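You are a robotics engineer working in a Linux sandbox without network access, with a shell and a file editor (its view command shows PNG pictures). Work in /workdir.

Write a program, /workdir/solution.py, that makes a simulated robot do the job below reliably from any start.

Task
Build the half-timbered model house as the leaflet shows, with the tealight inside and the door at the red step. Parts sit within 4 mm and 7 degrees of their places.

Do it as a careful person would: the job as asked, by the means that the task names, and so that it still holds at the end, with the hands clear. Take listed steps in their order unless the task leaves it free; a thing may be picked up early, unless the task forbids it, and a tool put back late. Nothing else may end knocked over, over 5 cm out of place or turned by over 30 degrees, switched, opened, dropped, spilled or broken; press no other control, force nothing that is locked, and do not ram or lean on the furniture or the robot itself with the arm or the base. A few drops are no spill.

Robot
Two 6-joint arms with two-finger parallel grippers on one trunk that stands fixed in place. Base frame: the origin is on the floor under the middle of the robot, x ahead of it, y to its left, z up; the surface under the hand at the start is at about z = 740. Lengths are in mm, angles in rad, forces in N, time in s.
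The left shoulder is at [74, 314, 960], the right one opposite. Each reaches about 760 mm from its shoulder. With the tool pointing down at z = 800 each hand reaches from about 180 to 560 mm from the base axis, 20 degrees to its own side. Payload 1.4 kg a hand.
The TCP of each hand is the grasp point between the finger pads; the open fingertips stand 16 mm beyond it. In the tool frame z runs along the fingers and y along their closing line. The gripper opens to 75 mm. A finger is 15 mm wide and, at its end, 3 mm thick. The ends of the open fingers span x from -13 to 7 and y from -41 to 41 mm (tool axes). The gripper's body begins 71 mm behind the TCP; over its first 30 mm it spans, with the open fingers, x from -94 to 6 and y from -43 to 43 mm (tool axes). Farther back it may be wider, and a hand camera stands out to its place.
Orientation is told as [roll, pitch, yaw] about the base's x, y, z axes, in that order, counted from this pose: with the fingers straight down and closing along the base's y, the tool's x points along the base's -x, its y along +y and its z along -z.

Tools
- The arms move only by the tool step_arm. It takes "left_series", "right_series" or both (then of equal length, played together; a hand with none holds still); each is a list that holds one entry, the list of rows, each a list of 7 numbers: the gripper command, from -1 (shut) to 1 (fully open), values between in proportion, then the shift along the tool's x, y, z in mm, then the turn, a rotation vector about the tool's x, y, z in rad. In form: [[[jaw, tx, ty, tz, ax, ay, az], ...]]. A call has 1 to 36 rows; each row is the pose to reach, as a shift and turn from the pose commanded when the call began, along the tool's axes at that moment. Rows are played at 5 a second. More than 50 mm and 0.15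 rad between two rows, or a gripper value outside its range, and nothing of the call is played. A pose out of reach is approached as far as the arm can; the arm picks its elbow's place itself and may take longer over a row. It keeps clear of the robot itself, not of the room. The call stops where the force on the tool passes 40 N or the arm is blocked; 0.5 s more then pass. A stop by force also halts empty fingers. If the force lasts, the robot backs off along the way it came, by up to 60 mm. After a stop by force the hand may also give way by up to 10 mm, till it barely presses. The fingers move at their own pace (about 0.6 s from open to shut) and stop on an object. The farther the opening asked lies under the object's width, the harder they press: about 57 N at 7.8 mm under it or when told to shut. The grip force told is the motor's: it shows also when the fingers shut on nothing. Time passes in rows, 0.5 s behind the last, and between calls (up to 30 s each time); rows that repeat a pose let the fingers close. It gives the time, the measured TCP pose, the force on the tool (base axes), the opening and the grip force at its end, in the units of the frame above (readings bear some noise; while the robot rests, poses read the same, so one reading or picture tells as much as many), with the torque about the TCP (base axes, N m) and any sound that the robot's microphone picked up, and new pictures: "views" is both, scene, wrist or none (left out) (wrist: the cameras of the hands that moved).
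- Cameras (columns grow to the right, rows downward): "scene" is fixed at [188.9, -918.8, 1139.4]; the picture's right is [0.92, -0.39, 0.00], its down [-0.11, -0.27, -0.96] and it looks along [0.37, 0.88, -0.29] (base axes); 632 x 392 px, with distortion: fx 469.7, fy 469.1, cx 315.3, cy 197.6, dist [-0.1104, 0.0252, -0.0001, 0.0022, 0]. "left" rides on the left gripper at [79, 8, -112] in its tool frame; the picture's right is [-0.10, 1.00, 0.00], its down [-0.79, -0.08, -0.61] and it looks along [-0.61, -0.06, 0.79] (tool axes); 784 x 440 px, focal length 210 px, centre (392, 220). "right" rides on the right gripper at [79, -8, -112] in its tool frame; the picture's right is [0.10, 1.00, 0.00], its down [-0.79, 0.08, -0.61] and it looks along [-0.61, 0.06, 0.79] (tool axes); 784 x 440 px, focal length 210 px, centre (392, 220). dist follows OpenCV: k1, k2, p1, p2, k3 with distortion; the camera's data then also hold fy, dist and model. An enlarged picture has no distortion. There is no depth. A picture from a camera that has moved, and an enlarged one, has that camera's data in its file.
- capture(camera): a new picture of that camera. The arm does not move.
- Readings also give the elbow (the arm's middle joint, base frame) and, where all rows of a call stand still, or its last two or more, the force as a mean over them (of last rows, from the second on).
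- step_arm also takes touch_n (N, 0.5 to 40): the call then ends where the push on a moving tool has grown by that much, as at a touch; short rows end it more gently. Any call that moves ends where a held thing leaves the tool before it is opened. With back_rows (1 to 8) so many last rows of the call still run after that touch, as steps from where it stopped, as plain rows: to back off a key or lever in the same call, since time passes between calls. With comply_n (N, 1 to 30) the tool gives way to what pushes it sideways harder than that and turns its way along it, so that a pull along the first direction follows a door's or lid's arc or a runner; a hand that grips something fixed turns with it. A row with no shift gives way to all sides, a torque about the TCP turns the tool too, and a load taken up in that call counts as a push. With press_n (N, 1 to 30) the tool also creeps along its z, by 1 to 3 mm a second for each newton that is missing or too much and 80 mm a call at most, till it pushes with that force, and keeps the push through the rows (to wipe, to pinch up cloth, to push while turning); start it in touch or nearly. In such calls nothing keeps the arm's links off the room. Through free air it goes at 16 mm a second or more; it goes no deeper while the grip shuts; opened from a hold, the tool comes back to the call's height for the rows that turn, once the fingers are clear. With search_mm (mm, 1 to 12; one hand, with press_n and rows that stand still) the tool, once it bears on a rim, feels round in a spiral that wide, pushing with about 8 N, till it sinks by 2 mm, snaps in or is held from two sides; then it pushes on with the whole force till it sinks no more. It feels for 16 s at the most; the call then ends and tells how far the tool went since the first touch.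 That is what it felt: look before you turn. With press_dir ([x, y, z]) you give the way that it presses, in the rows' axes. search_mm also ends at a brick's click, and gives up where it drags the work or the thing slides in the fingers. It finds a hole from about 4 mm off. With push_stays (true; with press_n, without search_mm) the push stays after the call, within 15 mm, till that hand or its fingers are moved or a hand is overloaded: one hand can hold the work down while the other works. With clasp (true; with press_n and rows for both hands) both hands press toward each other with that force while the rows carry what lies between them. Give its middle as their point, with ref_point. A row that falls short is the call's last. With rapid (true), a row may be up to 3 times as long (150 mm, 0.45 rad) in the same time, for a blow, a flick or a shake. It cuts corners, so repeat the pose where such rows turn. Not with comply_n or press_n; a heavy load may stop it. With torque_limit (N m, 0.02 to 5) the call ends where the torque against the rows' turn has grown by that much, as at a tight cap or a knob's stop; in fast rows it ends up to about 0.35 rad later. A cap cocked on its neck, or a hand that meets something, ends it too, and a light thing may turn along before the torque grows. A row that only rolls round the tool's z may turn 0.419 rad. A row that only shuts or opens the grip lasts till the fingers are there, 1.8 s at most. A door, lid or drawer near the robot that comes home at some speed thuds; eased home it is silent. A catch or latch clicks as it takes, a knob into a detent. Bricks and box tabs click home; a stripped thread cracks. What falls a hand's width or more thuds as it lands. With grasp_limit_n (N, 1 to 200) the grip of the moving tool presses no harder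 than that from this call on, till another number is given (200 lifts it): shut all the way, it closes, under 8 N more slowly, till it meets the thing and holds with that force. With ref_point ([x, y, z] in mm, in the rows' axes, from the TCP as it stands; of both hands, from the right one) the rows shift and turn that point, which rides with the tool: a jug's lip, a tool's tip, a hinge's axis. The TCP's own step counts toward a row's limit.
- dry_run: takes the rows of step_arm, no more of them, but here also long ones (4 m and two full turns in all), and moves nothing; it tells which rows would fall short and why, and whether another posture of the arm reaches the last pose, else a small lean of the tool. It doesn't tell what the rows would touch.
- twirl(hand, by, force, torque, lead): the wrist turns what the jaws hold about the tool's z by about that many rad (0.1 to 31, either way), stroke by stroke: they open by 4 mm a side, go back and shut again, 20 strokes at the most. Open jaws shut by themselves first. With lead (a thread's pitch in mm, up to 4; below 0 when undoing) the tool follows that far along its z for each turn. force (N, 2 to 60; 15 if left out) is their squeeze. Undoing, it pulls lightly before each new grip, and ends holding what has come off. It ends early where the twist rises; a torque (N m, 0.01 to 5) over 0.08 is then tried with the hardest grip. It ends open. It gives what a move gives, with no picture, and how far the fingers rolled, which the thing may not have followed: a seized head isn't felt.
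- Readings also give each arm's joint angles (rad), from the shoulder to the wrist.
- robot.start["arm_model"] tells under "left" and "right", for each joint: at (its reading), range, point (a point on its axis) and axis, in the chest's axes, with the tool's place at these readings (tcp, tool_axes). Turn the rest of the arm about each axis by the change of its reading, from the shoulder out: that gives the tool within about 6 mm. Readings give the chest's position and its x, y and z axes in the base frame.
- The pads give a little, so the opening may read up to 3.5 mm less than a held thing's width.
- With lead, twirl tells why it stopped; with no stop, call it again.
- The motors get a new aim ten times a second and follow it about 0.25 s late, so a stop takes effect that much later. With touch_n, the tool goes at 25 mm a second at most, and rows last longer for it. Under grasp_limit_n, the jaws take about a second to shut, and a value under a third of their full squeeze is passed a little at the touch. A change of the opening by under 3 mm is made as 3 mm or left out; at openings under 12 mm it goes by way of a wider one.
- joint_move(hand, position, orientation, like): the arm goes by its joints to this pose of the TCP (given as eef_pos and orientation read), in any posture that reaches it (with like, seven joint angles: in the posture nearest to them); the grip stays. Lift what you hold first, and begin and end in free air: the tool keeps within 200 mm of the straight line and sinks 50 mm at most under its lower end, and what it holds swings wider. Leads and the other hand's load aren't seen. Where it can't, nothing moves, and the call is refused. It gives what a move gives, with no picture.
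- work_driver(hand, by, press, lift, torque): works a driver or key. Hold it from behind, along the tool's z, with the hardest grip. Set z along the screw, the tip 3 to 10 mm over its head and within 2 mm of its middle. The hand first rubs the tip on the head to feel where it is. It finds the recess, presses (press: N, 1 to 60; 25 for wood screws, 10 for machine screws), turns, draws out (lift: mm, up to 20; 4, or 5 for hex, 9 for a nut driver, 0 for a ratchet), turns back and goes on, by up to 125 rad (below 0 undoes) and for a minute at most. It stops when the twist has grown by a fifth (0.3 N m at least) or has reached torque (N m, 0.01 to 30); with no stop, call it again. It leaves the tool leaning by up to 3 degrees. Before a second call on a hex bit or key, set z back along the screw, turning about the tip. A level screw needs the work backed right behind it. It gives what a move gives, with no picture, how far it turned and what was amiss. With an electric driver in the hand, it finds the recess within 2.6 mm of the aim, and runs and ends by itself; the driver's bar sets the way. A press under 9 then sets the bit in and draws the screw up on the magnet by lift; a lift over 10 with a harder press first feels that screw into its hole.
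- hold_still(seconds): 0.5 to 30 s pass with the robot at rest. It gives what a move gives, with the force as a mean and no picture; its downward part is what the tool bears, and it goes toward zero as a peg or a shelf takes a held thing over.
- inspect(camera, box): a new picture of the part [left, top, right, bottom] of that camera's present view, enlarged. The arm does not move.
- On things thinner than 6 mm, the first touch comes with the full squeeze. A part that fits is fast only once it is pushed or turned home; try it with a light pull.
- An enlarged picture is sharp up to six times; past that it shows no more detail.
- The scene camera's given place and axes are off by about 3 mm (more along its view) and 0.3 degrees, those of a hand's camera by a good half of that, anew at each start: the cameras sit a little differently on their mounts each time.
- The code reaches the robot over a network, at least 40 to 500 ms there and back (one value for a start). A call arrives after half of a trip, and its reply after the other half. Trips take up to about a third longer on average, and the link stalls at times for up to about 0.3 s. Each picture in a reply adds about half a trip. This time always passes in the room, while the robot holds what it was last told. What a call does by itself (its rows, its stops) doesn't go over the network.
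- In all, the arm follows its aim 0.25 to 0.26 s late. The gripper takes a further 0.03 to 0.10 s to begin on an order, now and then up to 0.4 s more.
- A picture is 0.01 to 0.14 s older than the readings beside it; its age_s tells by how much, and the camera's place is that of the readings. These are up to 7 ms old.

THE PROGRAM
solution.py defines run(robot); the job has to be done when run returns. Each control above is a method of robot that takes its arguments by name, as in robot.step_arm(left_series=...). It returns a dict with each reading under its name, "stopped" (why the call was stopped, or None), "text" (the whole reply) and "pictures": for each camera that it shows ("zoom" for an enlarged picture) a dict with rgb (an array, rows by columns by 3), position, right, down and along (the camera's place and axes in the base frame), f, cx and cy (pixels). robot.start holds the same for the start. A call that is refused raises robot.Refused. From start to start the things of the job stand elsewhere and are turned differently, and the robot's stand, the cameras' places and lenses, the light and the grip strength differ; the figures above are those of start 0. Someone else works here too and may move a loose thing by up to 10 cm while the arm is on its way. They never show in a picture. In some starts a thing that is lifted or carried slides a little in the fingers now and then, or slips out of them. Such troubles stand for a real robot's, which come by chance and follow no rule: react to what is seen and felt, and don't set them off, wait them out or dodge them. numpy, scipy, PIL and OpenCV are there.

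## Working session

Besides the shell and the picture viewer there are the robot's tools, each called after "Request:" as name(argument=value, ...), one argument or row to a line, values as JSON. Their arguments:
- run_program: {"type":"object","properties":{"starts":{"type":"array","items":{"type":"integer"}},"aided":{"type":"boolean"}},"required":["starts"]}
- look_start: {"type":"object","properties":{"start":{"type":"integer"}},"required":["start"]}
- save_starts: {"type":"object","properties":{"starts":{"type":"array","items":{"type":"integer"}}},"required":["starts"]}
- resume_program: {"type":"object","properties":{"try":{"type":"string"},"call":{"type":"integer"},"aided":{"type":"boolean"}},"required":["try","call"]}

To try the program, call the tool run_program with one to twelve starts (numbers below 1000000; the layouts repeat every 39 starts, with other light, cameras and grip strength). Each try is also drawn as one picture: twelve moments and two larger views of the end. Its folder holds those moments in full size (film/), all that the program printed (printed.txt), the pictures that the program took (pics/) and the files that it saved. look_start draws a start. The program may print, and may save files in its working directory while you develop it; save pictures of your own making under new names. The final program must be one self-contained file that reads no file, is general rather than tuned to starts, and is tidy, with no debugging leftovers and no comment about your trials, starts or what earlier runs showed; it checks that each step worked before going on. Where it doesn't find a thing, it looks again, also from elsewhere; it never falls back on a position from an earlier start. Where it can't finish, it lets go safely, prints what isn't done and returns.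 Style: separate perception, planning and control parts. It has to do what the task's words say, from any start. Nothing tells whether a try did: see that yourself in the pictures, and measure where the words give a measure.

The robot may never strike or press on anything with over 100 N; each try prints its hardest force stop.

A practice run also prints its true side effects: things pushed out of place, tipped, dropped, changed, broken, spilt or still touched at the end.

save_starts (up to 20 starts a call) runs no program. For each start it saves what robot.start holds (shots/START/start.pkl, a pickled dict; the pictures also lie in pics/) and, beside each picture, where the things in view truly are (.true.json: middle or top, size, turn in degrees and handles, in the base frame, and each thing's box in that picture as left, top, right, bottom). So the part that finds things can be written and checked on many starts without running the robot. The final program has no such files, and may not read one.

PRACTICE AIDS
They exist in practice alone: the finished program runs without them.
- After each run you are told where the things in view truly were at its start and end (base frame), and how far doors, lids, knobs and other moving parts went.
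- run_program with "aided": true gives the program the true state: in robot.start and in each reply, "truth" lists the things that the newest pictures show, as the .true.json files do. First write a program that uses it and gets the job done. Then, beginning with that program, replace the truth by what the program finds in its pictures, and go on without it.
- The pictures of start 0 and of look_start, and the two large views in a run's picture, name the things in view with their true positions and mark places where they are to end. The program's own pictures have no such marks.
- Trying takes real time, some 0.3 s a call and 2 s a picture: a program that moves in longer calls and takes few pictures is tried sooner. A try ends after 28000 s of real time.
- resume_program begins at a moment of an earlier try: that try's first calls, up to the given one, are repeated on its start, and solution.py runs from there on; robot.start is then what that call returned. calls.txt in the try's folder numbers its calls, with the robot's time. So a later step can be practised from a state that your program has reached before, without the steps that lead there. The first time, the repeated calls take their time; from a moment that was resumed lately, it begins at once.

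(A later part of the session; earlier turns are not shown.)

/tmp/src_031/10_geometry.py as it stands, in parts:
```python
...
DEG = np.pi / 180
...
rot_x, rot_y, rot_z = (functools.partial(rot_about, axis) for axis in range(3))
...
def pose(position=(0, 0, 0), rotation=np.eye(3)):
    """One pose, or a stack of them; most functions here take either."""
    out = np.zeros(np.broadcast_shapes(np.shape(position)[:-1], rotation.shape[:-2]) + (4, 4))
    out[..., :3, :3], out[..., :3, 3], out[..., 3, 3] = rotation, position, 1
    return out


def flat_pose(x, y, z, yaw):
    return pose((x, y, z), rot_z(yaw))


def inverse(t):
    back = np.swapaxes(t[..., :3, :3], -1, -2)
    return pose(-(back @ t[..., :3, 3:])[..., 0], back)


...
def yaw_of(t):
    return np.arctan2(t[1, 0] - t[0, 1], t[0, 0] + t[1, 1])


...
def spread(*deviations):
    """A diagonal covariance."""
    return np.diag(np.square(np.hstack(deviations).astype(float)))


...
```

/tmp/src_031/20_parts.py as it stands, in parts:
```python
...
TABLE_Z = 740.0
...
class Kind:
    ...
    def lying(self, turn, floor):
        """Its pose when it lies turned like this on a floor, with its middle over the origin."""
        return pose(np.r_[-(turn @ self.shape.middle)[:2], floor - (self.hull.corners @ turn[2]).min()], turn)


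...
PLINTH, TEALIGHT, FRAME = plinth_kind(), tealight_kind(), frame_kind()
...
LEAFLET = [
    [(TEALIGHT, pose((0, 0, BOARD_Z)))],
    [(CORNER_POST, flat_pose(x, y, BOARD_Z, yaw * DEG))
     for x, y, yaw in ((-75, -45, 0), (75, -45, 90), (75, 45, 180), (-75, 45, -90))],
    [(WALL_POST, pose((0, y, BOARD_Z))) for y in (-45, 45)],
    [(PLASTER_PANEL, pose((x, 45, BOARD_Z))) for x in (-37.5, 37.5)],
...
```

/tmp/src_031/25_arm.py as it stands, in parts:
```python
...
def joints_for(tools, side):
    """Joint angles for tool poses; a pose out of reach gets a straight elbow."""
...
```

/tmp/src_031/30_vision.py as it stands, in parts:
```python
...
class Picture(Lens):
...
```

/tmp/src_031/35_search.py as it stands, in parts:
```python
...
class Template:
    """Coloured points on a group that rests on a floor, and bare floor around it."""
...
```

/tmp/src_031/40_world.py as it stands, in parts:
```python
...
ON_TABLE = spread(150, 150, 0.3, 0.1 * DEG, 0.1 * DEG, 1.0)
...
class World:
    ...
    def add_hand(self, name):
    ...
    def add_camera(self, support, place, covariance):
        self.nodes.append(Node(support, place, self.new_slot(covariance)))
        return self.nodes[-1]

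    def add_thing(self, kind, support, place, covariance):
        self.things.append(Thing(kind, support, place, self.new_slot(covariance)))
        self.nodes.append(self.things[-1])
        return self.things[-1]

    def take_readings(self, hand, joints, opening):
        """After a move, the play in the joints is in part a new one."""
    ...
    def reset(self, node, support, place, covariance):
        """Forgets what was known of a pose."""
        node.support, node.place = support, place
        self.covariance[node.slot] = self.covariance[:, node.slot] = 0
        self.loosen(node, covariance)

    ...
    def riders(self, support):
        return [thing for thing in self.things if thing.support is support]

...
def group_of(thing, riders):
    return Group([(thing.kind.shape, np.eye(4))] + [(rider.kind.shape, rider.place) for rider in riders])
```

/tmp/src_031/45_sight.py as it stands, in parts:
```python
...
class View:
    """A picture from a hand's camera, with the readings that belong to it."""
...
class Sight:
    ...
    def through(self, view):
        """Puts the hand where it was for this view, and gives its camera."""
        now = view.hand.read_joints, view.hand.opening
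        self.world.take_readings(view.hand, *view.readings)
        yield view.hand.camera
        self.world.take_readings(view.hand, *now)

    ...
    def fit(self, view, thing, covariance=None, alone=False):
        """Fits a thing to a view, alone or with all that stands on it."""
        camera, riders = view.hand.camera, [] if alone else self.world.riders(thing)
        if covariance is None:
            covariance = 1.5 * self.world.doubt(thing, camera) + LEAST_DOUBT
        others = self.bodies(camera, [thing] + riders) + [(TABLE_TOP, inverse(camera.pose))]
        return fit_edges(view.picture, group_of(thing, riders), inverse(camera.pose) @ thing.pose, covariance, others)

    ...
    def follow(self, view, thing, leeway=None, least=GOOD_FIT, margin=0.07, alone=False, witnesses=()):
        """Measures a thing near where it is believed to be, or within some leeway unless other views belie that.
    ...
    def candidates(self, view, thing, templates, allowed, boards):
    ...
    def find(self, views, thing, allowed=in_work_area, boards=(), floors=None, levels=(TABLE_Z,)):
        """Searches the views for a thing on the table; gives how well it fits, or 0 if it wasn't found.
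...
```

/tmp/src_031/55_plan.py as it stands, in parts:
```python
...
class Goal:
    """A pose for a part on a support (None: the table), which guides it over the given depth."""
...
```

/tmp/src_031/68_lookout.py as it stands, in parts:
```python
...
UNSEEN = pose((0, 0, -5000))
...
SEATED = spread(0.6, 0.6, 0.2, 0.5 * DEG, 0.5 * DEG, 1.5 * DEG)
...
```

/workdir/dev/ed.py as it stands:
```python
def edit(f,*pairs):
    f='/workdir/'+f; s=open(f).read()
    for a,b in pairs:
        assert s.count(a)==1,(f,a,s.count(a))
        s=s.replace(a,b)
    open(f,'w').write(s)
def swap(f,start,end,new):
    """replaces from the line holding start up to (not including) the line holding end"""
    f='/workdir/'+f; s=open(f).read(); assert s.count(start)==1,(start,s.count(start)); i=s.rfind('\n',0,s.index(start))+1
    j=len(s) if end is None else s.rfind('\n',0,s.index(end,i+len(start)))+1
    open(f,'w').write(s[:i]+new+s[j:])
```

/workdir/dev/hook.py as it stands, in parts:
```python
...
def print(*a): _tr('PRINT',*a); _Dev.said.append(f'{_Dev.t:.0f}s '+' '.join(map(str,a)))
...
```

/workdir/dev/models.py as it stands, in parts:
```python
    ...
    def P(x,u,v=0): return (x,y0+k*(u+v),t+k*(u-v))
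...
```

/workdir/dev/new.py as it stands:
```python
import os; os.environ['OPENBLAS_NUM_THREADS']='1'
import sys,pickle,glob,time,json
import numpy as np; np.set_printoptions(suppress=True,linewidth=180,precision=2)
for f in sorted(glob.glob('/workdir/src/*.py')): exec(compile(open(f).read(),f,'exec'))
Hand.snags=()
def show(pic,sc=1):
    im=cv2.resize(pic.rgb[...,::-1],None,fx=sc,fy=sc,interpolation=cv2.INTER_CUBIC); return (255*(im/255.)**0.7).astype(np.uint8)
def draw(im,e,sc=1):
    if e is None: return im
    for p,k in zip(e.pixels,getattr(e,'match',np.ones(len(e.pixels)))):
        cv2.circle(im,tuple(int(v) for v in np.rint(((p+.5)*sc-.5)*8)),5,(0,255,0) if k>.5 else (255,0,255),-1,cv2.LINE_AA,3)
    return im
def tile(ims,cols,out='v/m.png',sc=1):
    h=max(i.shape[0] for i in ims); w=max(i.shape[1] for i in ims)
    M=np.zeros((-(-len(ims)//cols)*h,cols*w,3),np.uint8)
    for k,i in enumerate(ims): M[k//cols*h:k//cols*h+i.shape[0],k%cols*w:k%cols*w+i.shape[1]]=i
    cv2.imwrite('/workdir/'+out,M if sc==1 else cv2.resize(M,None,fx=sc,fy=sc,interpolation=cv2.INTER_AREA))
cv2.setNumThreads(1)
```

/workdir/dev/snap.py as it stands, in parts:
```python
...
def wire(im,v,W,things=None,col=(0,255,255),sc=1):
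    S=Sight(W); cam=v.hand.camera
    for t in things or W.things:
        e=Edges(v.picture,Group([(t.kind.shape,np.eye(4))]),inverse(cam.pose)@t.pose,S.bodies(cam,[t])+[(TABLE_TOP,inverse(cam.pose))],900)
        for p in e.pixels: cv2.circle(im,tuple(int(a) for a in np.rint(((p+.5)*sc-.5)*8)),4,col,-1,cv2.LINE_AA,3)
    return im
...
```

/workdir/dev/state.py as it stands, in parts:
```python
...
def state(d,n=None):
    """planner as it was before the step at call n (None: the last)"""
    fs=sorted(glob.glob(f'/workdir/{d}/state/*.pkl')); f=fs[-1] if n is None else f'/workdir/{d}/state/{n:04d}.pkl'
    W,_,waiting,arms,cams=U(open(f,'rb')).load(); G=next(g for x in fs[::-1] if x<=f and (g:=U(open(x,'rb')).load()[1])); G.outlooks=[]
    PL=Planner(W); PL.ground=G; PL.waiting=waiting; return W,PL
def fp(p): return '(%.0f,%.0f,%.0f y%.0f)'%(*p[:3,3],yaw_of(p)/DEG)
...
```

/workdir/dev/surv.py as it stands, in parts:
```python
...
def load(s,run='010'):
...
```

```bash
cd /workdir && cat dev/snap.py; cat src/20_parts.py; df -h /workdir | tail -1; ls -d runs/*/snap | tr '\n' ' '
```

```text
exec(open('/workdir/dev/plan.py').read().split("def lean")[0])
def snap(run,n):
    n=min((int(f[-8:-4]) for f in glob.glob(f'/workdir/runs/{run}/snap/*.pkl')),key=lambda k:abs(k-n-.1))
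    W,name,d,truth=U(open(f'/workdir/runs/{run}/snap/{n:04d}.pkl','rb')).load()
    d['rgb']=cv2.imdecode(d['rgb'],1); h=[h for h in W.hands if h.name==name][0]
    return W,h,View(Picture(d),h),truth
def wire(im,v,W,things=None,col=(0,255,255),sc=1):
    S=Sight(W); cam=v.hand.camera
    for t in things or W.things:
        e=Edges(v.picture,Group([(t.kind.shape,np.eye(4))]),inverse(cam.pose)@t.pose,S.bodies(cam,[t])+[(TABLE_TOP,inverse(cam.pose))],900)
        for p in e.pixels: cv2.circle(im,tuple(int(a) for a in np.rint(((p+.5)*sc-.5)*8)),4,col,-1,cv2.LINE_AA,3)
    return im
if __name__=='__main__':
    ims=[]; run=sys.argv[1]
    for a in sys.argv[2:]:
        raw=a.endswith('r'); n=int(a.rstrip('r')); W,h,v,tr=snap(run,n); im=show(v.picture)
        if not raw: wire(im,v,W)
        cv2.putText(im,f'{n}',(5,20),0,.7,(255,255,255),2); ims.append(im)
    tile(ims,2)
# ======================================================================
# The kit: what each part looks like, where it can be held, where it goes
# ======================================================================

COLOURS = {
    "unknown": (0, 0, 0), "hand": (30, 30, 30), "table": (70, 86, 64), "wood": (150, 115, 76),
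    "stone": (82, 77, 71), "red": (108, 40, 31), "brass": (110, 78, 20), "dark": (14, 11, 9),
    "timber": (52, 37, 29), "plaster": (135, 130, 118), "brick": (104, 62, 45),
    "green": (40, 80, 55), "blue": (38, 67, 117), "yellow": (157, 137, 71), "wax": (135, 129, 111),
}
(UNKNOWN, HAND, TABLE, WOOD, STONE, RED, BRASS, DARK, TIMBER, PLASTER, BRICK, GREEN, BLUE,
 YELLOW, WAX) = range(len(COLOURS))

TABLE_Z = 740.0
BOARD_Z = 24.0
FRAME_Z = BOARD_Z + 78.0
GABLE_Z = FRAME_Z + 15.0
RIDGE_Z = GABLE_Z + 66.0
CHIMNEY_Z = RIDGE_Z + 22.0
SOCKETS = [(x, y) for x in (-75, 0, 75) for y in (-45, 45)]
ROOT_HALF = np.sqrt(0.5)
MAKESHIFT = 3.1


class Kind:
    """A kind of thing.

    A hold is a pad point, the closing direction, the width and a cost; from MAKESHIFT on, it only does
    for moving the thing about the table. A shove is the point where a fingertip goes, the way that it
    pushes, the height of the wall that it meets, and how high up that wall it may touch; with no wall,
    it presses on the top and drags. The falls are the turns by which the thing can come to lie on a
    side; fallen holds are told for the thing as it lies after the first of them. The slack is how far
    the closing fingers can turn it on the table.
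    """

    def __init__(self, name, solids, hull=None, turns=1, holds=(), depth=0.0, stand=0.0, weight=0.2, shoves=(), falls=(),
                 fallen_holds=(), slack=30 * DEG):
        self.name, self.weight, self.shoves, self.falls, self.slack = name, weight, shoves, falls, slack
        self.shape = Shape(solids, round_about_z=turns > 4)
        self.hull = self.shape if hull is None else Shape(hull)
        self.turns = [flat_pose(0, 0, 0, 2 * np.pi * k / turns) for k in range(turns)]
        self.holds, self.fallen_holds = holds, fallen_holds
        self.depth = depth  # how far it is guided, along its own z, on the way into its place
        self.stand = stand  # height of its origin over the table when it stands upright
        self.slender = bool(falls) and self.hull.high[2] > 60
        self.leanings = [rot_exp(rot_log(falls[0]) * share) for share in (0.28, 0.5, 0.84) if self.slender]

    def lying(self, turn, floor):
        """Its pose when it lies turned like this on a floor, with its middle over the origin."""
        return pose(np.r_[-(turn @ self.shape.middle)[:2], floor - (self.hull.corners @ turn[2]).min()], turn)


def bar(a, b, width):
    """The outline of a strip between two points."""
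    a, b = np.array(a, float), np.array(b, float)
    side = unit(np.array([a[1] - b[1], b[0] - a[0]])) * width / 2
    return [a - side, b - side, b + side, a + side]


def shoves_around(half_x, half_y, along_x, along_y, floor, wall, highest=np.inf, askew=(0.0,)):
    """Shoves against the four walls of a rectangle."""
    return [(point, heading + turn, wall, highest) for turn in askew for s in (-1, 1) for point, heading in
            [((x, s * half_y, floor), -s * np.pi / 2) for x in along_x]
            + [((s * half_x, y, floor), (s + 1) * np.pi / 2) for y in along_y]]


def drags_from(points, turns=(-90, -60, -30, 0, 30, 60, 90)):
    """Drags from points on a top, and from those opposite, away from the middle."""
    return [((s * x, s * y, z), np.arctan2(s * y, s * x) + turn * DEG, 0, np.inf) for x, y, z in points for s in (-1, 1) for turn in turns]


def side_falls(count):
    return [rot_y(np.pi / 2) @ rot_z(k * np.pi / 2) for k in range(count)]


def shallow_holds(z, aside, width, cost):
    """Holds near each face of a square upright, for the fingertips alone."""
    return [((-s * aside * np.sin(angle), s * aside * np.cos(angle), z), angle, width, cost)
            for angle in (0, np.pi / 2) for s in (-1, 1)]


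def plinth_kind():
    hull = [block(-104.5, 104.5, -74.6, 74.6, 0, 12, STONE), block(-88, 88, -58, 58, 12, BOARD_Z, WOOD),
            block(-59.8, -15.2, -72.8, -58, 12, 20.5, RED)]
    outer, inner = circle(22.8, sides=14), circle(20, sides=14)
    ring = [prism([outer[k - 1], outer[k], inner[k], inner[k - 1]], BOARD_Z, 27.3, BRASS) for k in range(14)]
    holes = [block(x - 6.45, x + 6.45, y - 6.45, y + 6.45, BOARD_Z - 0.3, BOARD_Z + 0.02, DARK)
             for x, y in SOCKETS]
    shoves = [(point, *rest) for point, *rest in shoves_around(88, 58, (-73, -40, 0, 40, 73), (-43, 0, 43), 12, 12, askew=(-0.2, 0.2))
              if not (point[1] == -58 and -70 < point[0] < -5)]
    return Kind("plinth", hull + ring + holes, hull + [prism(circle(23.1, sides=8), BOARD_Z, 28, BRASS)],
                weight=12.0, shoves=shoves)


def tealight_kind():
    body = prism(circle(19, sides=32), 0, 18.2, WAX)
    flame = [taper(circle(2.9, sides=10), circle(3.9, sides=10), 18.2, 22.5, BRASS),
             taper(circle(3.9, sides=10), circle(1.1, sides=10), 22.5, 32.5, BRASS)]
    hull = [prism(circle(18.8, sides=12), 0, 18.2, WAX), block(-3.5, 3.5, -3.5, 3.5, 18.2, 33, BRASS)]
    holds = [((0, 0, z), angle, 38, cost) for angle in np.arange(12) * np.pi / 12
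             for z, cost in ((16.0, 0.0), (19.0, 0.6))]
    shoves = [((-19 * np.cos(angle), -19 * np.sin(angle), 9), angle, 9, 9) for angle in np.arange(24) * np.pi / 12]
    return Kind("tealight", [body] + flame, hull, 12, holds, 3.0, shoves=shoves, falls=side_falls(1), slack=0.0)


def post_kind(name, peg, corner):
    if corner:
        body = [(-10, 6, -10, 6), (6, 10, -10, -3.6), (-10, -3.6, 6, 10), (3.6, 10, 3.6, 10)]
    else:
        body = [(-6, 6, -3.6, 3.6), (-10, 10, 3.6, 10), (-10, 10, -10, -3.6)]
    tenon = block(-5.8, 5.8, -5.8, 5.8, -11, 0, TIMBER)
    top = 78 + peg
    solids = [block(*sides, 0, 78, TIMBER) for sides in body] + [
        tenon, prism(circle(3.9, sides=12), 78, top - 2, WOOD),
        taper(circle(3.9, sides=12), circle(2.7, sides=12), top - 2, top, WOOD)]
    hull = [block(-10, 10, -10, 10, 0, 78, TIMBER), tenon, prism(circle(4, sides=6), 78, top, WOOD)]
    holds = [((0, 0, z), angle, 20, cost) for angle in (0, np.pi / 2) for z, cost in ((60, 0.0), (68, 0.2))]
    holds += shallow_holds(60, 5, 20, 1.5) + [((0, 0, z), angle, 20, MAKESHIFT) for angle in (0, np.pi / 2) for z in (14, 36)]
    return Kind(name, solids, hull, 1 if corner else 2, holds, 11.0, 11.0, falls=side_falls(4 if corner else 2))


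def panel_kind(name, half, ground, prints):
    solids = [block(-half, half, -2.98, 2.98, 0, 77, WOOD), block(0.02 - half, half - 0.02, -3, 3, 0.02, 76.98, ground)]
    solids += [prism(outline, -3.01 - 0.01 * k, 3.01 + 0.01 * k, colour, 1)
               for k, (outline, colour) in enumerate(prints)]
    holds = [((x, 0, z), np.pi / 2, 6, abs(x) / 40 + cost) for x in (0, -8, 8, -15, 15)
             for z, cost in ((62, 0.0), (69, 0.4))]
    holds += [((0, y, z), 0, 2 * half, MAKESHIFT) for y in (-8.5, 8.5) for z in (44, 64) if 2 * half < 65]
    return Kind(name, solids, [block(-half, half, -3, 3, 0, 77, ground)], 2, holds, 78.0, falls=[rot_x(np.pi / 2)])


def braces(half):
    return [(bar((-half * side, 2.5), (half * side, 74.5), 6.8), TIMBER) for side in (-1, 1)]


def frame_kind():
    beams = [block(-85, 85, 35, 55, 0, 14.8, TIMBER), block(-85, 85, -55, -35, 0, 14.8, TIMBER)]
    beams += [block(x - 10, x + 10, -35, 35, 0, 14.8, TIMBER) for x in (-75, 0, 75)]
    holes = [prism(circle(4.75, x, y, 12), 14.5, 14.82, DARK) for x, y in SOCKETS]
    holds = [((0, y, z), 0, 20, abs(y) / 20 + cost) for y in (0, -12, 12) for z, cost in ((11.5, 0.0), (14.5, 0.6))]
    shoves = shoves_around(85, 55, (-65, 0, 65), (-35, 35), 2, 13) + shoves_around(-65, -35, (-37, 37), (0,), 2, 13)
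    return Kind("timber frame", beams + holes, beams, 2, holds, 25.0, weight=1.1, shoves=shoves)


def gable_kind():
    beam = block(-10, 10, -80, 80, 0, 12, TIMBER)
    wall = prism([(-70, 12), (70, 12), (16, 66), (-16, 66)], -4, 4, PLASTER, 0)
    extras, prints = [], [rectangle(-3.6, 3.6, 12, 65.98), rectangle(-40, 40, 34, 39.8)]
    for s in (-1, 1):
        extras.append(prism([(7.7 * s, 66), (16 * s, 66), (7.7 * s, 74.1)], -4, 4, TIMBER, 0))
        extras.append(prism([(70.7 * s, 12), (80 * s, 12), (76.3 * s, 17.6)], -6, 6, TIMBER, 0))
        prints.append([(60.3 * s, 12), (69.9 * s, 12), (15.9 * s, 65.98), (6.3 * s, 65.98)])
    prints = [prism(outline, -4.02, 4.02, TIMBER, 0) for outline in prints]
    holds = [((0, y, z), 0, 8, cost) for y, z, cost in ((0, 50, 0.0), (0, 58, 0.3), (-20, 48, 0.9), (20, 48, 0.9))]
    shoves = shoves_around(10, 80, (0,), (-74, 74), 2, 16, 9)
    ledges = [((6, y, z), 0, 12, MAKESHIFT + cost) for y in (-45, 45) for z, cost in ((12.7, 0.0), (15.3, 0.8))]
    return Kind("gable", [beam, wall] + extras + prints, [beam, wall] + extras, 2, holds, 10.0, weight=0.7, shoves=shoves,
                falls=[rot_y(95.5 * DEG)], fallen_holds=ledges, slack=45 * DEG)


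def ridge_kind():
    hull = [block(-100, 100, -6.9, 6.9, 0, 22, TIMBER),
            taper(rectangle(-69, 69, -6.8, 6.8), rectangle(-70.4, 70.4, -6.8, 6.8), -6, 0, TIMBER),
            block(-3.8, 3.8, -3.8, 3.8, 22, 31.7, WOOD)]
    holds = [((0, 0, z), np.pi / 2, 13.8, cost) for z, cost in ((12, 0.0), (17, 0.3))]
    holds += [((x, 0, 15), np.pi / 2, 13.8, 1.6) for x in (-30, 30)]
    holds += [((x, 0, 17), np.pi / 2, 13.8, 2.6) for x in (-50, 50)]
    holds += [((0, 0, z), 0, 7.6, MAKESHIFT) for z in (32, 34.5)]
    shoves = shoves_around(0, 6.9, (-60, -30, 30, 60), (), -4, 26, 6) + shoves_around(100, 6.9, (-88, 88), (0,), 2, 20, 12)
    across = [((x, -8, z), np.pi / 2, 28, MAKESHIFT + cost) for x in (-55, 55) for z, cost in ((3.0, 0.0), (5.7, 0.3))]
    return Kind("ridge beam", hull, hull, 2, holds, 8.1, 6.0, 0.5, shoves, [rot_x(np.pi / 2)], across, 45 * DEG)


def roof_kind():
    def at(x, up, back=0.0):
        """A point of the dormer, up its front and back from it."""
        return x, -25.6 + ROOT_HALF * (up + back), 6 + ROOT_HALF * (up - back)

    def pane(half, low, high, proud, colour):
        outline = rectangle(-half, half, low, high)
        return Solid([at(*p, -proud) for p in outline], [at(*p, 0.2) for p in outline], colour)

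    front = [(-13.1, 29.5), (13.1, 29.5), (0, 41.6)]
    hull = [block(-100, 100, -42.95, 42.95, 0, 6, RED),
            prism([at(0, 0)[1:], at(0, 29.5)[1:], at(0, 29.5, 29.5)[1:]], -13.1, 13.1, PLASTER, 0),
            Solid([at(*p, 0.05) for p in front], [at(*p, p[1]) for p in front], RED)]
    hull += [block(x - 4, x + 4, -26, 26, -5, 0, WOOD) for x in (-65.5, 65.5)]
    prints = [Solid([at(*p) for p in front], [at(*p, 0.05) for p in front], PLASTER),
              pane(7.8, 7.7, 27.4, 0.02, TIMBER), pane(6.0, 9.5, 25.6, 0.04, YELLOW)]
    holds = [((0, -4.7, z), 0, 26.2, cost) for z, cost in ((16.5, 0.0), (19, 0.4), (21, 1.0))]
    shoves = shoves_around(100, 43, (-85, -45, 0, 45, 85), (-28, 0, 28), -2, 8) + drags_from([(58, 0, 6)])
    return Kind("roof half", hull + prints, hull, 1, holds, 7.5, 5.0, 0.9, shoves)


def chimney_kind():
    solids = [block(-11.8, 11.8, -11.8, 11.8, 0, 34.5, BRICK), block(-13.7, 13.7, -13.7, 13.7, 34.5, 37.5, STONE)]
    holds = [((0, 0, z), angle, 27.4, cost) for angle in (0, np.pi / 2) for z, cost in ((31, 0.0), (36, 0.3))]
    return Kind("chimney", solids, solids, 4, holds + shallow_holds(37, 9, 27.4, 1.0), 9.7, weight=0.1,
                shoves=shoves_around(12, 12, (-4, 4), (-4, 4), 6, 31, 6), falls=side_falls(1))


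PLINTH, TEALIGHT, FRAME = plinth_kind(), tealight_kind(), frame_kind()
GABLE, RIDGE, ROOF, CHIMNEY = gable_kind(), ridge_kind(), roof_kind(), chimney_kind()
CORNER_POST, WALL_POST = post_kind("corner post", 25, True), post_kind("wall post", 13, False)
PLASTER_PANEL = panel_kind("plaster panel", 30.9, PLASTER,
                           braces(28.5) + [(rectangle(-30.85, 30.85, 35.4, 41.6), TIMBER)])
BRICK_PANEL = panel_kind("brick panel", 38.45, BRICK, braces(36))
DOOR_PANEL = panel_kind("door panel", 30.9, PLASTER,
                        [(rectangle(-21, 21, 0.1, 66.7), TIMBER), (rectangle(-18, 18, 0.1, 63.4), GREEN)])
WINDOW_PANEL = panel_kind("window panel", 30.9, PLASTER,
                          [(rectangle(-24.7, 24.7, 25.5, 64), BLUE), (rectangle(-12.5, 12.5, 28.5, 61.5), YELLOW),
                           (rectangle(-30.85, 30.85, 20.5, 25.5), TIMBER)])
POST_RACK = Kind("post rack", [block(-75, 75, -48, 48, 0, 16.7, WOOD)])
PANEL_RACK = Kind("panel rack", [block(-100, 100, -61, 61, 0, 16.7, WOOD)])
RACK_DEPTH = 13.0
BOARD_TOPS = {POST_RACK: 16.7, PANEL_RACK: 16.7, PLINTH: BOARD_Z}
LOPSIDED = (PLINTH, ROOF, POST_RACK)  # these look nearly the same when turned half round
TABLE_TOP = Shape([block(-3000, 3000, -3000, 3000, TABLE_Z - 30, TABLE_Z, TABLE)])

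RACKED = {
    POST_RACK: [(kind, flat_pose(x, y, 17, yaw * DEG)) for kind, x, y, yaw in (
        (CORNER_POST, -52, 26, 0), (CORNER_POST, 0, 26, -90), (CORNER_POST, 52, 26, 0),
        (CORNER_POST, -52, -26, -90), (WALL_POST, 0, -26, 0), (WALL_POST, 52, -26, -90))],
    PANEL_RACK: [(kind, pose((x, y, 4))) for kind, x, y in (
        (DOOR_PANEL, -54, -46), (WINDOW_PANEL, 54, -46), (PLASTER_PANEL, -54, 0),
        (PLASTER_PANEL, 54, 0), (BRICK_PANEL, -54, 46), (BRICK_PANEL, 54, 46))],
}


def roof_seat(yaw):
    """A roof half lies on the gables' slopes with its eave against their stops."""
    eave = pose((0, -70.3, GABLE_Z + 11.7), rot_x(45 * DEG))
    return flat_pose(0, 0, 0, yaw) @ eave @ pose((0, 42.95, 0))


# The parts that a part rests on, and the points on them that decide where it goes.
CARRIERS = {
    GABLE: (FRAME, [(x, y, 15) for x, y in SOCKETS]),
    RIDGE: (GABLE, [(0, 0, 66)]),
    ROOF: (GABLE, [(0, 0, 45)]),
    CHIMNEY: (RIDGE, [(-4, 0, 28), (4, 0, 28)]),
}
PEG_TOPS = (103.0, 91.0)  # a panel passes these on its way down to the grooves
ENTRY_SHIFTS = {ROOF: (0.0, 2.2)}  # where the way in lies beside the place itself
# Farther aside than this, a roof's runner rides on a gable, and a panel wedges the posts apart.
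SIDE_PLAY = {ROOF: 2.7} | {kind: 3.4 for kind, _ in RACKED[PANEL_RACK]}

# The leaflet's steps: the parts of each, with their places on the plinth.
LEAFLET = [
    [(TEALIGHT, pose((0, 0, BOARD_Z)))],
    [(CORNER_POST, flat_pose(x, y, BOARD_Z, yaw * DEG))
     for x, y, yaw in ((-75, -45, 0), (75, -45, 90), (75, 45, 180), (-75, 45, -90))],
    [(WALL_POST, pose((0, y, BOARD_Z))) for y in (-45, 45)],
    [(PLASTER_PANEL, pose((x, 45, BOARD_Z))) for x in (-37.5, 37.5)],
    [(BRICK_PANEL, flat_pose(x, 0, BOARD_Z, 90 * DEG)) for x in (-75, 75)],
    [(WINDOW_PANEL, pose((37.5, -45, BOARD_Z))), (DOOR_PANEL, pose((-37.5, -45, BOARD_Z)))],
    [(FRAME, pose((0, 0, FRAME_Z)))],
    [(GABLE, pose((x, 0, GABLE_Z))) for x in (-75, 75)],
    [(RIDGE, pose((0, 0, RIDGE_Z)))],
    [(ROOF, roof_seat(yaw)) for yaw in (0, np.pi)],
    [(CHIMNEY, pose((0, 0, CHIMNEY_Z)))],
]
/dev/vda        252G   31G   51G  38% /
runs/012_start12/snap runs/012_start13/snap runs/012_start14/snap runs/012_start15/snap runs/012_start16/snap runs/012_start17/snap runs/012_start18/snap runs/012_start19/snap runs/013_start12/snap runs/013_start13/snap runs/013_start14/snap runs/013_start15/snap runs/015_start16/snap runs/015_start17/snap runs/015_start18/snap runs/015_start19/snap runs/015_start20/snap runs/015_start21/snap runs/015_start22/snap runs/015_start23/snap runs/015_start24/snap runs/015_start25/snap runs/016_start10/snap runs/016_start26/snap runs/016_start27/snap runs/016_start28/snap runs/016_start29/snap runs/016_start3/snap runs/016_start30/snap runs/016_start31/snap runs/016_start32/snap runs/016_start33/snap runs/016_start34/snap runs/016_start9/snap runs/017_start16/snap runs/017_start17/snap runs/017_start18/snap runs/017_start19/snap runs/017_start22/snap runs/017_start26/snap runs/017_start28/snap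 runs/017_start31/snap runs/017_start35/snap runs/017_start36/snap runs/017_start37/snap runs/017_start38/snap runs/018_start40/snap runs/018_start41/snap runs/018_start42/snap runs/018_start44/snap runs/018_start45/snap runs/018_start46/snap runs/018_start47/snap runs/018_start48/snap runs/018_start50/snap runs/018_start51/snap runs/018_start52/snap runs/019_start43/snap runs/019_start52/snap runs/019_start59/snap runs/019_start65/snap runs/019_start70/snap runs/019_start71/snap runs/019_start74/snap runs/019_start80/snap runs/019_start81/snap runs/019_start84/snap runs/019_start85/snap runs/019_start86/snap runs/021_start121/snap runs/021_start125/snap runs/021_start127/snap runs/021_start135/snap runs/021_start137/snap runs/021_start141/snap runs/021_start143/snap runs/021_start148/snap runs/021_start149/snap runs/021_start150/snap runs/021_start154/snap runs/021_start155/snap runs/022_start127/snap runs/022_start135/snap runs/022_start149/snap runs/022_start150/snap runs/023_start127/snap runs/023_start135/snap runs/023_start150/snap runs/024_start127/snap runs/024_start135/snap runs/024_start149/snap runs/025_start159/snap runs/025_start161/snap runs/025_start166/snap runs/025_start171/snap runs/025_start174/snap runs/025_start178/snap runs/025_start180/snap runs/025_start182/snap runs/025_start183/snap runs/025_start188/snap runs/025_start189/snap runs/025_start191/snap runs/027_start195/snap runs/027_start196/snap runs/027_start197/snap runs/027_start201/snap runs/027_start202/snap runs/027_start204/snap runs/027_start206/snap runs/027_start209/snap runs/027_start211/snap runs/027_start212/snap runs/027_start216/snap runs/027_start218/snap runs/028_start195/snap runs/028_start196/snap runs/028_start197/snap runs/028_start201/snap runs/029_start205/snap runs/029_start207/snap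 runs/029_start208/snap runs/029_start214/snap runs/029_start217/snap runs/029_start220/snap runs/029_start222/snap runs/029_start223/snap runs/029_start224/snap runs/029_start225/snap runs/029_start229/snap runs/029_start231/snap runs/030_start207/snap 
```

```bash
cd /workdir && sed -n 95,268p src/10_geometry.py; sed -n 1,30p dev/plan.py; python3 dev/pics.py 031_start235 -l 198 260 | cut -c1-100 | awk '{printf "%s %s %s %s%s%s%s | ", $1,$3,$4,$5,$6,$7,$8; if (NR%3==0) print ""}'; cat runs/031_start235/printed.txt | cut -c1-150
```

```text
def wrap(angle, period=2 * np.pi):
    return (angle + period / 2) % period - period / 2


def unit(v):
    return v / np.maximum(np.linalg.norm(v, axis=-1, keepdims=True), 1e-12)


def spread(*deviations):
    """A diagonal covariance."""
    return np.diag(np.square(np.hstack(deviations).astype(float)))


class Solid:
    """A convex body spanned between two outlines with equally many corners."""

    def __init__(self, lower, upper, colour):
        n = len(lower)
        self.corners = np.vstack([lower, upper]).astype(float)
        self.colour = colour
        faces = [list(range(n)), list(range(n, 2 * n))]
        faces += [[i, (i + 1) % n, n + (i + 1) % n, n + i] for i in range(n)]
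        middle = self.corners.mean(0)
        planes, self.faces = [], faces
        for face in faces:
            ring = self.corners[face] - self.corners[face].mean(0)
            normal = unit(np.cross(ring, np.roll(ring, -1, 0)).sum(0))
            normal *= np.sign(normal @ (self.corners[face].mean(0) - middle))
            planes.append(np.r_[normal, (self.corners[face] @ normal).max()])
        self.planes = np.array(planes)
        self.edges = []  # two corners and the two faces that meet there
        for i in range(n):
            j = (i + 1) % n
            self.edges += [(i, j, 0, 2 + i), (n + i, n + j, 1, 2 + i), (j, n + j, 2 + i, 2 + j)]


def prism(outline, low, high, colour, axis=2):
    """An outline in the other two axes, drawn out along one axis."""
    outline = np.array(outline, float)
    return Solid(np.insert(outline, axis, low, 1), np.insert(outline, axis, high, 1), colour)


def rectangle(x0, x1, y0, y1):
    return [(x0, y0), (x1, y0), (x1, y1), (x0, y1)]


def circle(radius, x=0.0, y=0.0, sides=16):
    angles = np.arange(sides) * 2 * np.pi / sides
    radius = radius * (1 + (np.pi / sides) ** 2 / 3)
    return np.c_[x + radius * np.cos(angles), y + radius * np.sin(angles)]


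def block(x0, x1, y0, y1, z0, z1, colour):
    return prism(rectangle(x0, x1, y0, y1), z0, z1, colour)


def taper(lower, upper, z0, z1, colour):
    return Solid(np.insert(np.array(lower, float), 2, z0, 1),
                 np.insert(np.array(upper, float), 2, z1, 1), colour)


class Shape:
    """A union of solids, with points along the edges that a camera can see on it."""

    def __init__(self, solids, round_about_z=False):
        self.solids, self.round_about_z = solids, round_about_z
        self.planes = np.vstack([s.planes for s in solids])
        counts = [len(s.planes) for s in solids]
        self.first = np.r_[0, np.cumsum(counts)[:-1]]
        self.colours = np.array([s.colour for s in solids])
        self.corners = np.vstack([s.corners for s in solids])
        self.low, self.high = self.corners.min(0), self.corners.max(0)
        self.middle = (self.low + self.high) / 2
        self.radius = np.linalg.norm(self.corners - self.middle, axis=1).max()

    def depths(self, points):
        """How far each point lies outside each solid (a lower bound; below 0 inside)."""
        heights = points @ self.planes[:, :3].T - self.planes[:, 3]
        return np.maximum.reduceat(heights, self.first, axis=1)

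    def cast(self, origin, rays):
        """Where rays first meet the shape, in ray lengths, and the colour there."""
        slope = (rays @ self.planes[:, :3].T).astype(np.float32)
        slope[np.abs(slope) < 1e-9] = 1e-9
        reach = (self.planes[:, 3] - self.planes[:, :3] @ origin).astype(np.float32) / slope
        enter = np.maximum.reduceat(np.where(slope < 0, reach, -np.inf), self.first, axis=1)
        leave = np.minimum.reduceat(np.where(slope > 0, reach, np.inf), self.first, axis=1)
        enter[(enter > leave) | (enter < 0)] = np.inf
        nearest = enter.argmin(1)
        return enter[np.arange(len(rays)), nearest], self.colours[nearest]

    def outline(self):
        """Edge points: place, direction, the normals beside them and the length that each stands for."""
        rows = []
        for solid in self.solids:
            for a, b, left, right in solid.edges:
                span = solid.corners[b] - solid.corners[a]
                length = np.linalg.norm(span)
                if length < 0.5:
                    continue
                count = max(1, int(length / 0.8))
                points = solid.corners[a] + np.outer((np.arange(count) + 0.5) / count, span)
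                same = np.r_[span / length, solid.planes[left, :3], solid.planes[right, :3], length / count]
                rows.append(np.c_[points, np.tile(same, (count, 1))])
        rows = np.vstack(rows)
        across = np.cross(rows[:, 3:6], rows[:, 6:9])
        buried = np.ones(len(rows), bool)
        for angle in (np.arange(8) + 0.5) * np.pi / 4:
            probe = rows[:, :3] + 0.2 * (np.cos(angle) * rows[:, 6:9] + np.sin(angle) * across)
            buried &= self.depths(probe).min(1) < 0
        rows = rows[~buried]
        _, single = np.unique(np.round(rows[:, :3] / 0.25 + 0.137), axis=0, return_index=True)
        return rows[np.sort(single)]

    def probes(self):
        """Points along the edges, close enough together to find where two shapes meet."""
        points = [np.linspace(s.corners[a], s.corners[b], int(np.linalg.norm(s.corners[a] - s.corners[b]) / 7) + 2)
                  for s in self.solids for a, b, _, _ in s.edges]
        points = np.unique(np.round(np.vstack(points), 1), axis=0)
        return points[self.depths(points).min(1) > -0.5]

    def skin(self):
        """Points strewn over the surface: place, normal, colour and the area that each stands for."""
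        rng, rows = np.random.default_rng(0), []
        for solid in self.solids:
            for face, plane in zip(solid.faces, solid.planes):
                first, *rest = solid.corners[face]
                for b, c in zip(rest, rest[1:]):
                    area = np.linalg.norm(np.cross(b - first, c - first)) / 2
                    count = int(area / 25) + 1
                    points = rng.dirichlet([1, 1, 1], count) @ np.array([first, b, c])
                    rows.append(np.c_[points, np.tile(np.r_[plane[:3], solid.colour, area / count], (count, 1))])
        rows = np.vstack(rows)
        return rows[self.depths(rows[:, :3] + 0.005 * rows[:, 3:6]).min(1) > 0]

    def cover(self):
        """A few points that stand for the whole surface."""
        points = np.vstack([self.corners, self.probes, self.skin[:, :3]])
        return points[np.unique(np.floor(points / 16), axis=0, return_index=True)[1]]


class Group:
    """Shapes that are taken as one rigid body, each with its pose in the group's frame."""

    def __init__(self, members):
        self.members = members
        self.round_about_z = all(shape.round_about_z for shape, _ in members)
        self.corners = np.vstack([apply(place, shape.corners) for shape, place in members])

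    def posed(self, place):
        return [(shape, place @ inner) for shape, inner in self.members]

    def gather(self, name, vectors):
        """The members' rows of this name in the group's frame; the last column tells the member."""
        blocks = []
        for number, (shape, place) in enumerate(self.members):
            rows = getattr(shape, name).copy()
            for k in range(0, 3 * vectors + 3, 3):
                rows[:, k:k + 3] = rows[:, k:k + 3] @ place[:3, :3].T
            rows[:, :3] += place[:3, 3]
            blocks.append(np.c_[rows, np.full(len(rows), number)])
        return np.vstack(blocks)

    def outline(self):
        return self.gather("outline", 3)

    def skin(self):
        return self.gather("skin", 1)
exec(open('/workdir/dev/surv.py').read().split("if __name__")[0])
KINDS={k.name:k for k in globals().values() if isinstance(k,Kind)}
class P(pickle.Pickler):
    def persistent_id(s,o): return o.name if isinstance(o,Kind) else '#'+o.__name__ if isinstance(o,type) and o.__module__==Kind.__module__ else None
class U(pickle.Unpickler):
    def persistent_load(s,n): return globals()[n[1:]] if n[0]=='#' else KINDS[n]
def world(s):
    f=f'/workdir/cache/w{s}.pkl'
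    if not os.path.exists(f):
        W,V=load(s); S,out=survey(W,V); G=Ground(S,V); G.outlooks=None; P(open(f,'wb')).dump((W,G))
    W,G=U(open(f,"rb")).load()
    for t in W.things: t.__dict__.pop("built",0); t.seat=None; t.futile=set(); t.haunts=[]; t.fumbles=0
    return W,G
def lean(T): return np.arccos(-T[2,2])/DEG
def dry(s,verbose=True):
    W,G=world(s); PL=Planner(W); PL.ground=G; plinth=W.things[0]; t0=time.time()
    for h in W.hands: PL.waiting[h]=np.array([-.8,0,1.4,1.4,1.57,0])
    f=lambda p:'(%d,%d,%d)'%(p[0,3],p[1,3],yaw_of(p)/DEG); p0=plinth.pose; rng=np.random.default_rng(s); acts=''
    def shove(sh):
        tw=pose_twist(sh.path[-1]); sh.thing.place=sh.thing.pose@twist_pose(tw*np.r_[1+rng.normal(size=2)*.1,0,0,0,1+rng.normal()*.15])
        if verbose: print('  shove',sh.thing.kind.name,sh.hand.name,f(sh.thing.pose),'lean %.0f'%lean(sh.tools[0]))
    for _ in range(14):
        mv,site=plan_site(PL,plinth)
        if verbose: print('site',f(site),f'{time.time()-t0:.1f}')
        if mv is None: break
        if isinstance(mv,Shove): shove(mv); acts+=mv.hand.name[0]
        else: mv.thing.place=mv.setting.goal.place; acts+='['+mv.thing.kind.name[:2]+']'
    txt=f'{s}: {f(p0)}->{f(plinth.pose)} {acts} {time.time()-t0:.0f}s |'
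    for h in W.hands:
        q=waiting_joints(PL.room(h),plinth.pose,rng); PL.waiting[h]=q; W.take_readings(h,q,75)
348    | 198 c591 1191.5 [291.-56.903.]z1.8 | 199 c592 1193.0 [119.413.1033.] | 
200 c594 1197.8 [292.-57.903.]z1.8 | 201 c595 1199.3 [119.413.1033.] | 202 c604 1217.4 [294.-57.948.]z1.0 | 
203 c605 1217.8 [119.413.1033.] | 204 c609 1230.8 [596.246.846.]z2.0 | 205 c613 1236.2 [594.217.806.]z1.7 | 
206 c619 1249.2 [240.92.1014.] | 207 c620 1250.7 [295.-450.1004.] | 208 c622 1255.8 [241.92.993.]z1.8 | 
209 c623 1257.5 [296.-450.1004.] | 210 c625 1262.2 [242.92.986.]z1.8 | 211 c626 1264.0 [296.-450.1004.] | 
212 c635 1282.0 [218.98.1014.] | 213 c636 1282.4 [296.-450.1004.] | 214 c640 1293.7 [454.-218.915.] | 
215 c643 1297.8 [460.-215.879.] | 216 c650 1312.9 [352.-151.938.] | 217 c651 1314.5 [180.252.1159.] | 
218 c653 1321.0 [354.-134.922.] | 219 c654 1322.7 [180.252.1159.] | 220 c656 1327.6 [357.-128.916.] | 
221 c657 1329.2 [180.252.1159.] | 222 c663 1340.7 [355.-156.936.] | 223 c664 1341.1 [180.252.1159.] | 
224 c668 1354.2 [511.278.895.]z2.3 | 225 c671 1358.2 [510.280.858.]z2.0 | 226 c677 1374.3 [419.284.912.]z1.8 | 
227 c678 1375.8 [88.22.1192.] | 228 c680 1382.5 [414.264.898.]z1.7 | 229 c681 1384.1 [87.22.1192.] | 
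230 c688 1398.0 [418.295.904.]z1.9 | 231 c689 1398.4 [87.22.1192.] | 232 c693 1413.2 [593.-174.834.] | 
233 c696 1417.0 [591.-173.799.] | 234 c702 1430.1 [367.-69.1020.] | 235 c703 1431.2 [271.398.1059.] | 
236 c705 1436.4 [365.-70.1008.] | 237 c706 1437.6 [271.398.1059.] | 238 c708 1441.9 [366.-66.996.]z3.3 | 
239 c709 1443.0 [271.398.1059.] | 240 c711 1447.5 [365.-70.1012.] | 241 c712 1448.8 [271.398.1059.] | 
242 c714 1453.4 [365.-73.994.]z3.4 | 243 c715 1454.6 [271.398.1059.] | 244 c717 1459.1 [364.-70.1012.] | 
245 c718 1460.4 [270.398.1059.] | 246 c720 1464.9 [366.-70.996.]z3.3 | 247 c721 1466.1 [270.398.1059.] | 
248 c723 1470.6 [370.-69.1010.] | 249 c724 1471.8 [270.398.1059.] | 250 c727 1477.5 [368.-68.1011.] | 
251 c728 1478.7 [270.398.1059.] | 252 c730 1483.2 [366.-69.1011.] | 253 c731 1484.3 [270.398.1059.] | 
254 c733 1488.8 [365.-70.993.]z3.3 | 255 c734 1489.9 [270.398.1059.] | 256 c736 1494.5 [363.-70.1014.] | 
257 c737 1495.7 [270.398.1059.] | 258 c739 1500.2 [367.-69.997.]z3.3 | 259 c740 1501.3 [270.398.1059.] | 
260 c742 1505.7 [364.-65.1010.] | Setback: the chimney doesn't go into its place.
Setback: the chimney doesn't go into its place.
Setback: the chimney isn't where it was.
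Setback: the plinth isn't where it was.
Setback: the plinth isn't where it was.
Setback: the plinth isn't where it was.
The house is built.
```

```bash
cd /workdir && cat dev/surv.py | sed -n 1,25p | cut -c1-200; cat > dev/tidy.py <<'E'
"""world and views rebuilt from the pictures of a run without logs"""
exec(open('/workdir/dev/state.py').read())
import json
def picture(run,k):
    fs=sorted(glob.glob(f'/workdir/runs/{run}/pics/*_zoom.png'),key=lambda f:int(f.split('/')[-1].split('_')[0]))
    d=json.load(open(fs[k][:-3]+'json')); d['rgb']=cv2.imread(fs[k])[...,::-1]; return Picture(d)
def rebuild(run,ks,nbuilt,openings=None):
    """ks: {hand name: picture numbers}; nbuilt parts stand in their seats"""
    W=World(); hs={n:W.add_hand(n) for n in('left','right')}
    cams=U(open(sorted(glob.glob('/workdir/runs/029_start207/state/*.pkl'))[3],'rb')).load()[4]
    for n,h in hs.items():
        h.camera=W.add_camera(h,cams[n][0],spread([2]*3,[.2*DEG]*3)); W.take_readings(h,np.array([-.8,0,1.4,1.4,1.57,0]),75)
        d=json.load(open(f'/workdir/runs/{run}/pics/000_{n}.json')); d['rgb']=cv2.imread(f'/workdir/runs/{run}/pics/000_{n}.png')[...,::-1]
    P0=W.add_thing(PLINTH,None,UNSEEN,ON_TABLE); goals=[(k,Goal(P0,p,k.depth,True)) for st in LEAFLET for k,p in st]
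    for i in (range(nbuilt) if isinstance(nbuilt,int) else nbuilt):
        k,g=goals[i]; t=W.add_thing(k,P0,g.place,SEATED); t.seat=g
    V={}
    for n,kk in ks.items():
        for k in kk:
            p=picture(run,k); W.take_readings(hs[n],joints_for(p.told@inverse(cams[n][0]),hs[n].side),(openings or {}).get(k,75)); V[k]=View(p,hs[n])
    return W,Sight(W),V,goals
def place_plinth(W,S,V,x,y,yaw):
    W.reset(W.things[0],None,flat_pose(x,y,TABLE_Z,yaw*DEG),spread(10,10,.3,.1*DEG,.1*DEG,4*DEG))
    for _ in range(2):
        for k,v in V.items():
            r=S.follow(v,W.things[0])
            with S.through(v): f=S.fit(v,W.things[0])
            print('plinth',k,r,'q%.2f'%f.quality,f.count,fp(W.things[0].pose))
def overlay(W,S,views,things=None):
    ims=[]
    for v in views:
        with S.through(v): ims.append(wire(show(v.picture),v,W,things))
    tile(ims,2)
E
cat > /tmp/t1.py <<'E'
exec(open('/workdir/dev/tidy.py').read())
W,S,V,goals=rebuild('031_start235',{'left':[206,208,210,212],'right':[207,209,211,213]},16,{212:32,206:13,208:13,210:13})
print(S.find([V[213]],W.things[0]),fp(W.things[0].pose))
p=W.things[0].pose
place_plinth(W,S,V,*p[:2,3],yaw_of(p)/DEG)
k,g=goals[16]; t=W.add_thing(k,W.things[0],g.place,SEATED)
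overlay(W,S,[V[210],V[211],V[212],V[213]])
P(open('/tmp/w235.pkl','wb')).dump((W,V))
E
python3 /tmp/t1.py; grep -n "def tile" -A6 dev/surv.py | cut -c1-200
```

```text
exec(open('/workdir/dev/new.py').read())
def load(s,run='010'):
    L=pickle.load(open(f'/workdir/runs/{run}_start{s}/log.pkl','rb'))
    W=World(); H={n:W.add_hand(n) for n in('left','right')}; V=[]
    for l in L:
        if l['kind']!='pic' or l['tag']!='zoom': continue
        h=H[l['side']]; T=pose(l['p'],l['R']); W.take_readings(h,joints_for(T,h.side),l['w'])
        v=View(Picture(l['pic']),h); V.append(v)
        if h.camera is None: h.camera=W.add_camera(h,inverse(T)@v.picture.told,spread([2]*3,[.2*DEG]*3))
    return W,V
def survey(W,V,verbose=False):
    S=Sight(W); out=[]
    for kind in (PLINTH,PANEL_RACK,POST_RACK,FRAME,ROOF,ROOF,GABLE,GABLE,RIDGE,CHIMNEY,TEALIGHT):
        t=W.add_thing(kind,None,pose((0,0,-5000)),ON_TABLE)
        for k,pl in RACKED.get(kind,[]): W.add_thing(k,t,pl,spread([.3]*3,[1*DEG]*3))
        t0=time.time(); ok=S.find(V,t); out.append((t,ok,time.time()-t0))
    return S,out
if __name__=='__main__':
  ims=[]; stats=[]
  for s in map(int,sys.argv[1:]):
    W,V=load(s); S,out=survey(W,V); txt=''
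    for t,ok,dt in out:
        best=0
        for v in V:
            with S.through(v): f=S.fit(v,t) if ok else None
0.0 (0,0,-5000 y0)
plinth 206 None q0.00 0 (0,0,740 y0)
plinth 208 None q0.00 0 (0,0,740 y0)
plinth 210 None q0.00 0 (0,0,740 y0)
plinth 212 None q0.00 0 (0,0,740 y0)
plinth 207 None q0.00 0 (0,0,740 y0)
plinth 209 None q0.00 0 (0,0,740 y0)
plinth 211 None q0.00 0 (0,0,740 y0)
plinth 213 None q0.00 0 (0,0,740 y0)
plinth 206 None q0.00 0 (0,0,740 y0)
plinth 208 None q0.00 0 (0,0,740 y0)
plinth 210 None q0.00 0 (0,0,740 y0)
plinth 212 None q0.00 0 (0,0,740 y0)
plinth 207 None q0.00 0 (0,0,740 y0)
plinth 209 None q0.00 0 (0,0,740 y0)
plinth 211 None q0.00 0 (0,0,740 y0)
plinth 213 None q0.00 0 (0,0,740 y0)
```

```bash
cd /workdir && python3 - <<'E'
exec(open('/workdir/dev/ed.py').read())
edit('dev/tidy.py',("        d=json.load(open(f'/workdir/runs/{run}/pics/000_{n}.json')); d['rgb']=cv2.imread(f'/workdir/runs/{run}/pics/000_{n}.png')[...,::-1]\n","        View(picture(run,int(n=='right')),h)\n"))
E
cat >> dev/tidy.py <<'E'
def hunt(W,S,v):
    P0=W.things[0]; T=[Template(group_of(P0,W.riders(P0)),PLINTH.lying(np.eye(3),TABLE_Z),2*np.pi)]
    W.reset(P0,None,UNSEEN,ON_TABLE); best=(0,)
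    for sc,pl,_,_ in sorted(S.candidates(v,P0,T,in_work_area,[]),key=lambda e:-e[0])[:4]:
        for tn in (0,np.pi):
            W.reset(P0,None,pl@pose(rotation=rot_z(tn)),spread(10,10,.3,.1*DEG,.1*DEG,6*DEG))
            with S.through(v): f=S.fit(v,P0); print('%.2f %.2f'%(sc,f.quality),fp(P0.pose)); best=max(best,(f.quality,P0.pose),key=lambda e:e[0])
    return (*best[1][:2,3],yaw_of(best[1])/DEG)
E
cat > /tmp/t1.py <<'E'
exec(open('/workdir/dev/tidy.py').read())
W,S,V,goals=rebuild('031_start235',{'right':[207,209,211,213],'left':[206,208,210,212]},16,{212:32,206:13,208:13,210:13})
place_plinth(W,S,V,*hunt(W,S,V[213]))
k,g=goals[16]; t=W.add_thing(k,W.things[0],g.place,SEATED)
overlay(W,S,[V[210],V[211],V[212],V[213]])
P(open('/tmp/w235.pkl','wb')).dump((W,V))
E
python3 /tmp/t1.py; grep -n "def tile" -A6 dev/new.py | cut -c1-200
```

```text
0.31 0.67 (355,67,740 y-8)
0.31 0.50 (355,67,740 y172)
0.30 0.24 (799,520,740 y-98)
0.30 0.20 (799,520,740 y82)
0.30 0.32 (762,541,740 y-86)
0.30 0.23 (762,541,740 y94)
0.30 0.25 (771,541,740 y100)
0.30 0.31 (771,541,740 y-80)
plinth 207 True q0.70 306 (360,72,740 y-8)
plinth 209 True q0.69 305 (360,73,740 y-8)
plinth 211 True q0.68 302 (360,73,740 y-8)
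plinth 213 True q0.71 308 (360,73,740 y-8)
plinth 206 False q0.42 284 (360,73,740 y-8)
plinth 208 True q0.53 255 (370,70,740 y-9)
plinth 210 True q0.53 256 (370,70,740 y-9)
plinth 212 True q0.64 275 (368,70,740 y-9)
plinth 207 True q0.69 304 (368,70,740 y-9)
plinth 209 True q0.70 299 (368,70,740 y-9)
plinth 211 True q0.68 305 (368,70,740 y-9)
plinth 213 True q0.71 307 (368,70,740 y-9)
plinth 206 False q0.48 291 (368,70,740 y-9)
plinth 208 True q0.52 256 (368,70,740 y-9)
plinth 210 True q0.53 253 (368,70,740 y-9)
plinth 212 True q0.63 271 (368,70,740 y-9)
13:def tile(ims,cols,out='v/m.png',sc=1):
14-    h=max(i.shape[0] for i in ims); w=max(i.shape[1] for i in ims)
15-    M=np.zeros((-(-len(ims)//cols)*h,cols*w,3),np.uint8)
16-    for k,i in enumerate(ims): M[k//cols*h:k//cols*h+i.shape[0],k%cols*w:k%cols*w+i.shape[1]]=i
17-    cv2.imwrite('/workdir/'+out,M if sc==1 else cv2.resize(M,None,fx=sc,fy=sc,interpolation=cv2.INTER_AREA))
18-cv2.setNumThreads(1)
```

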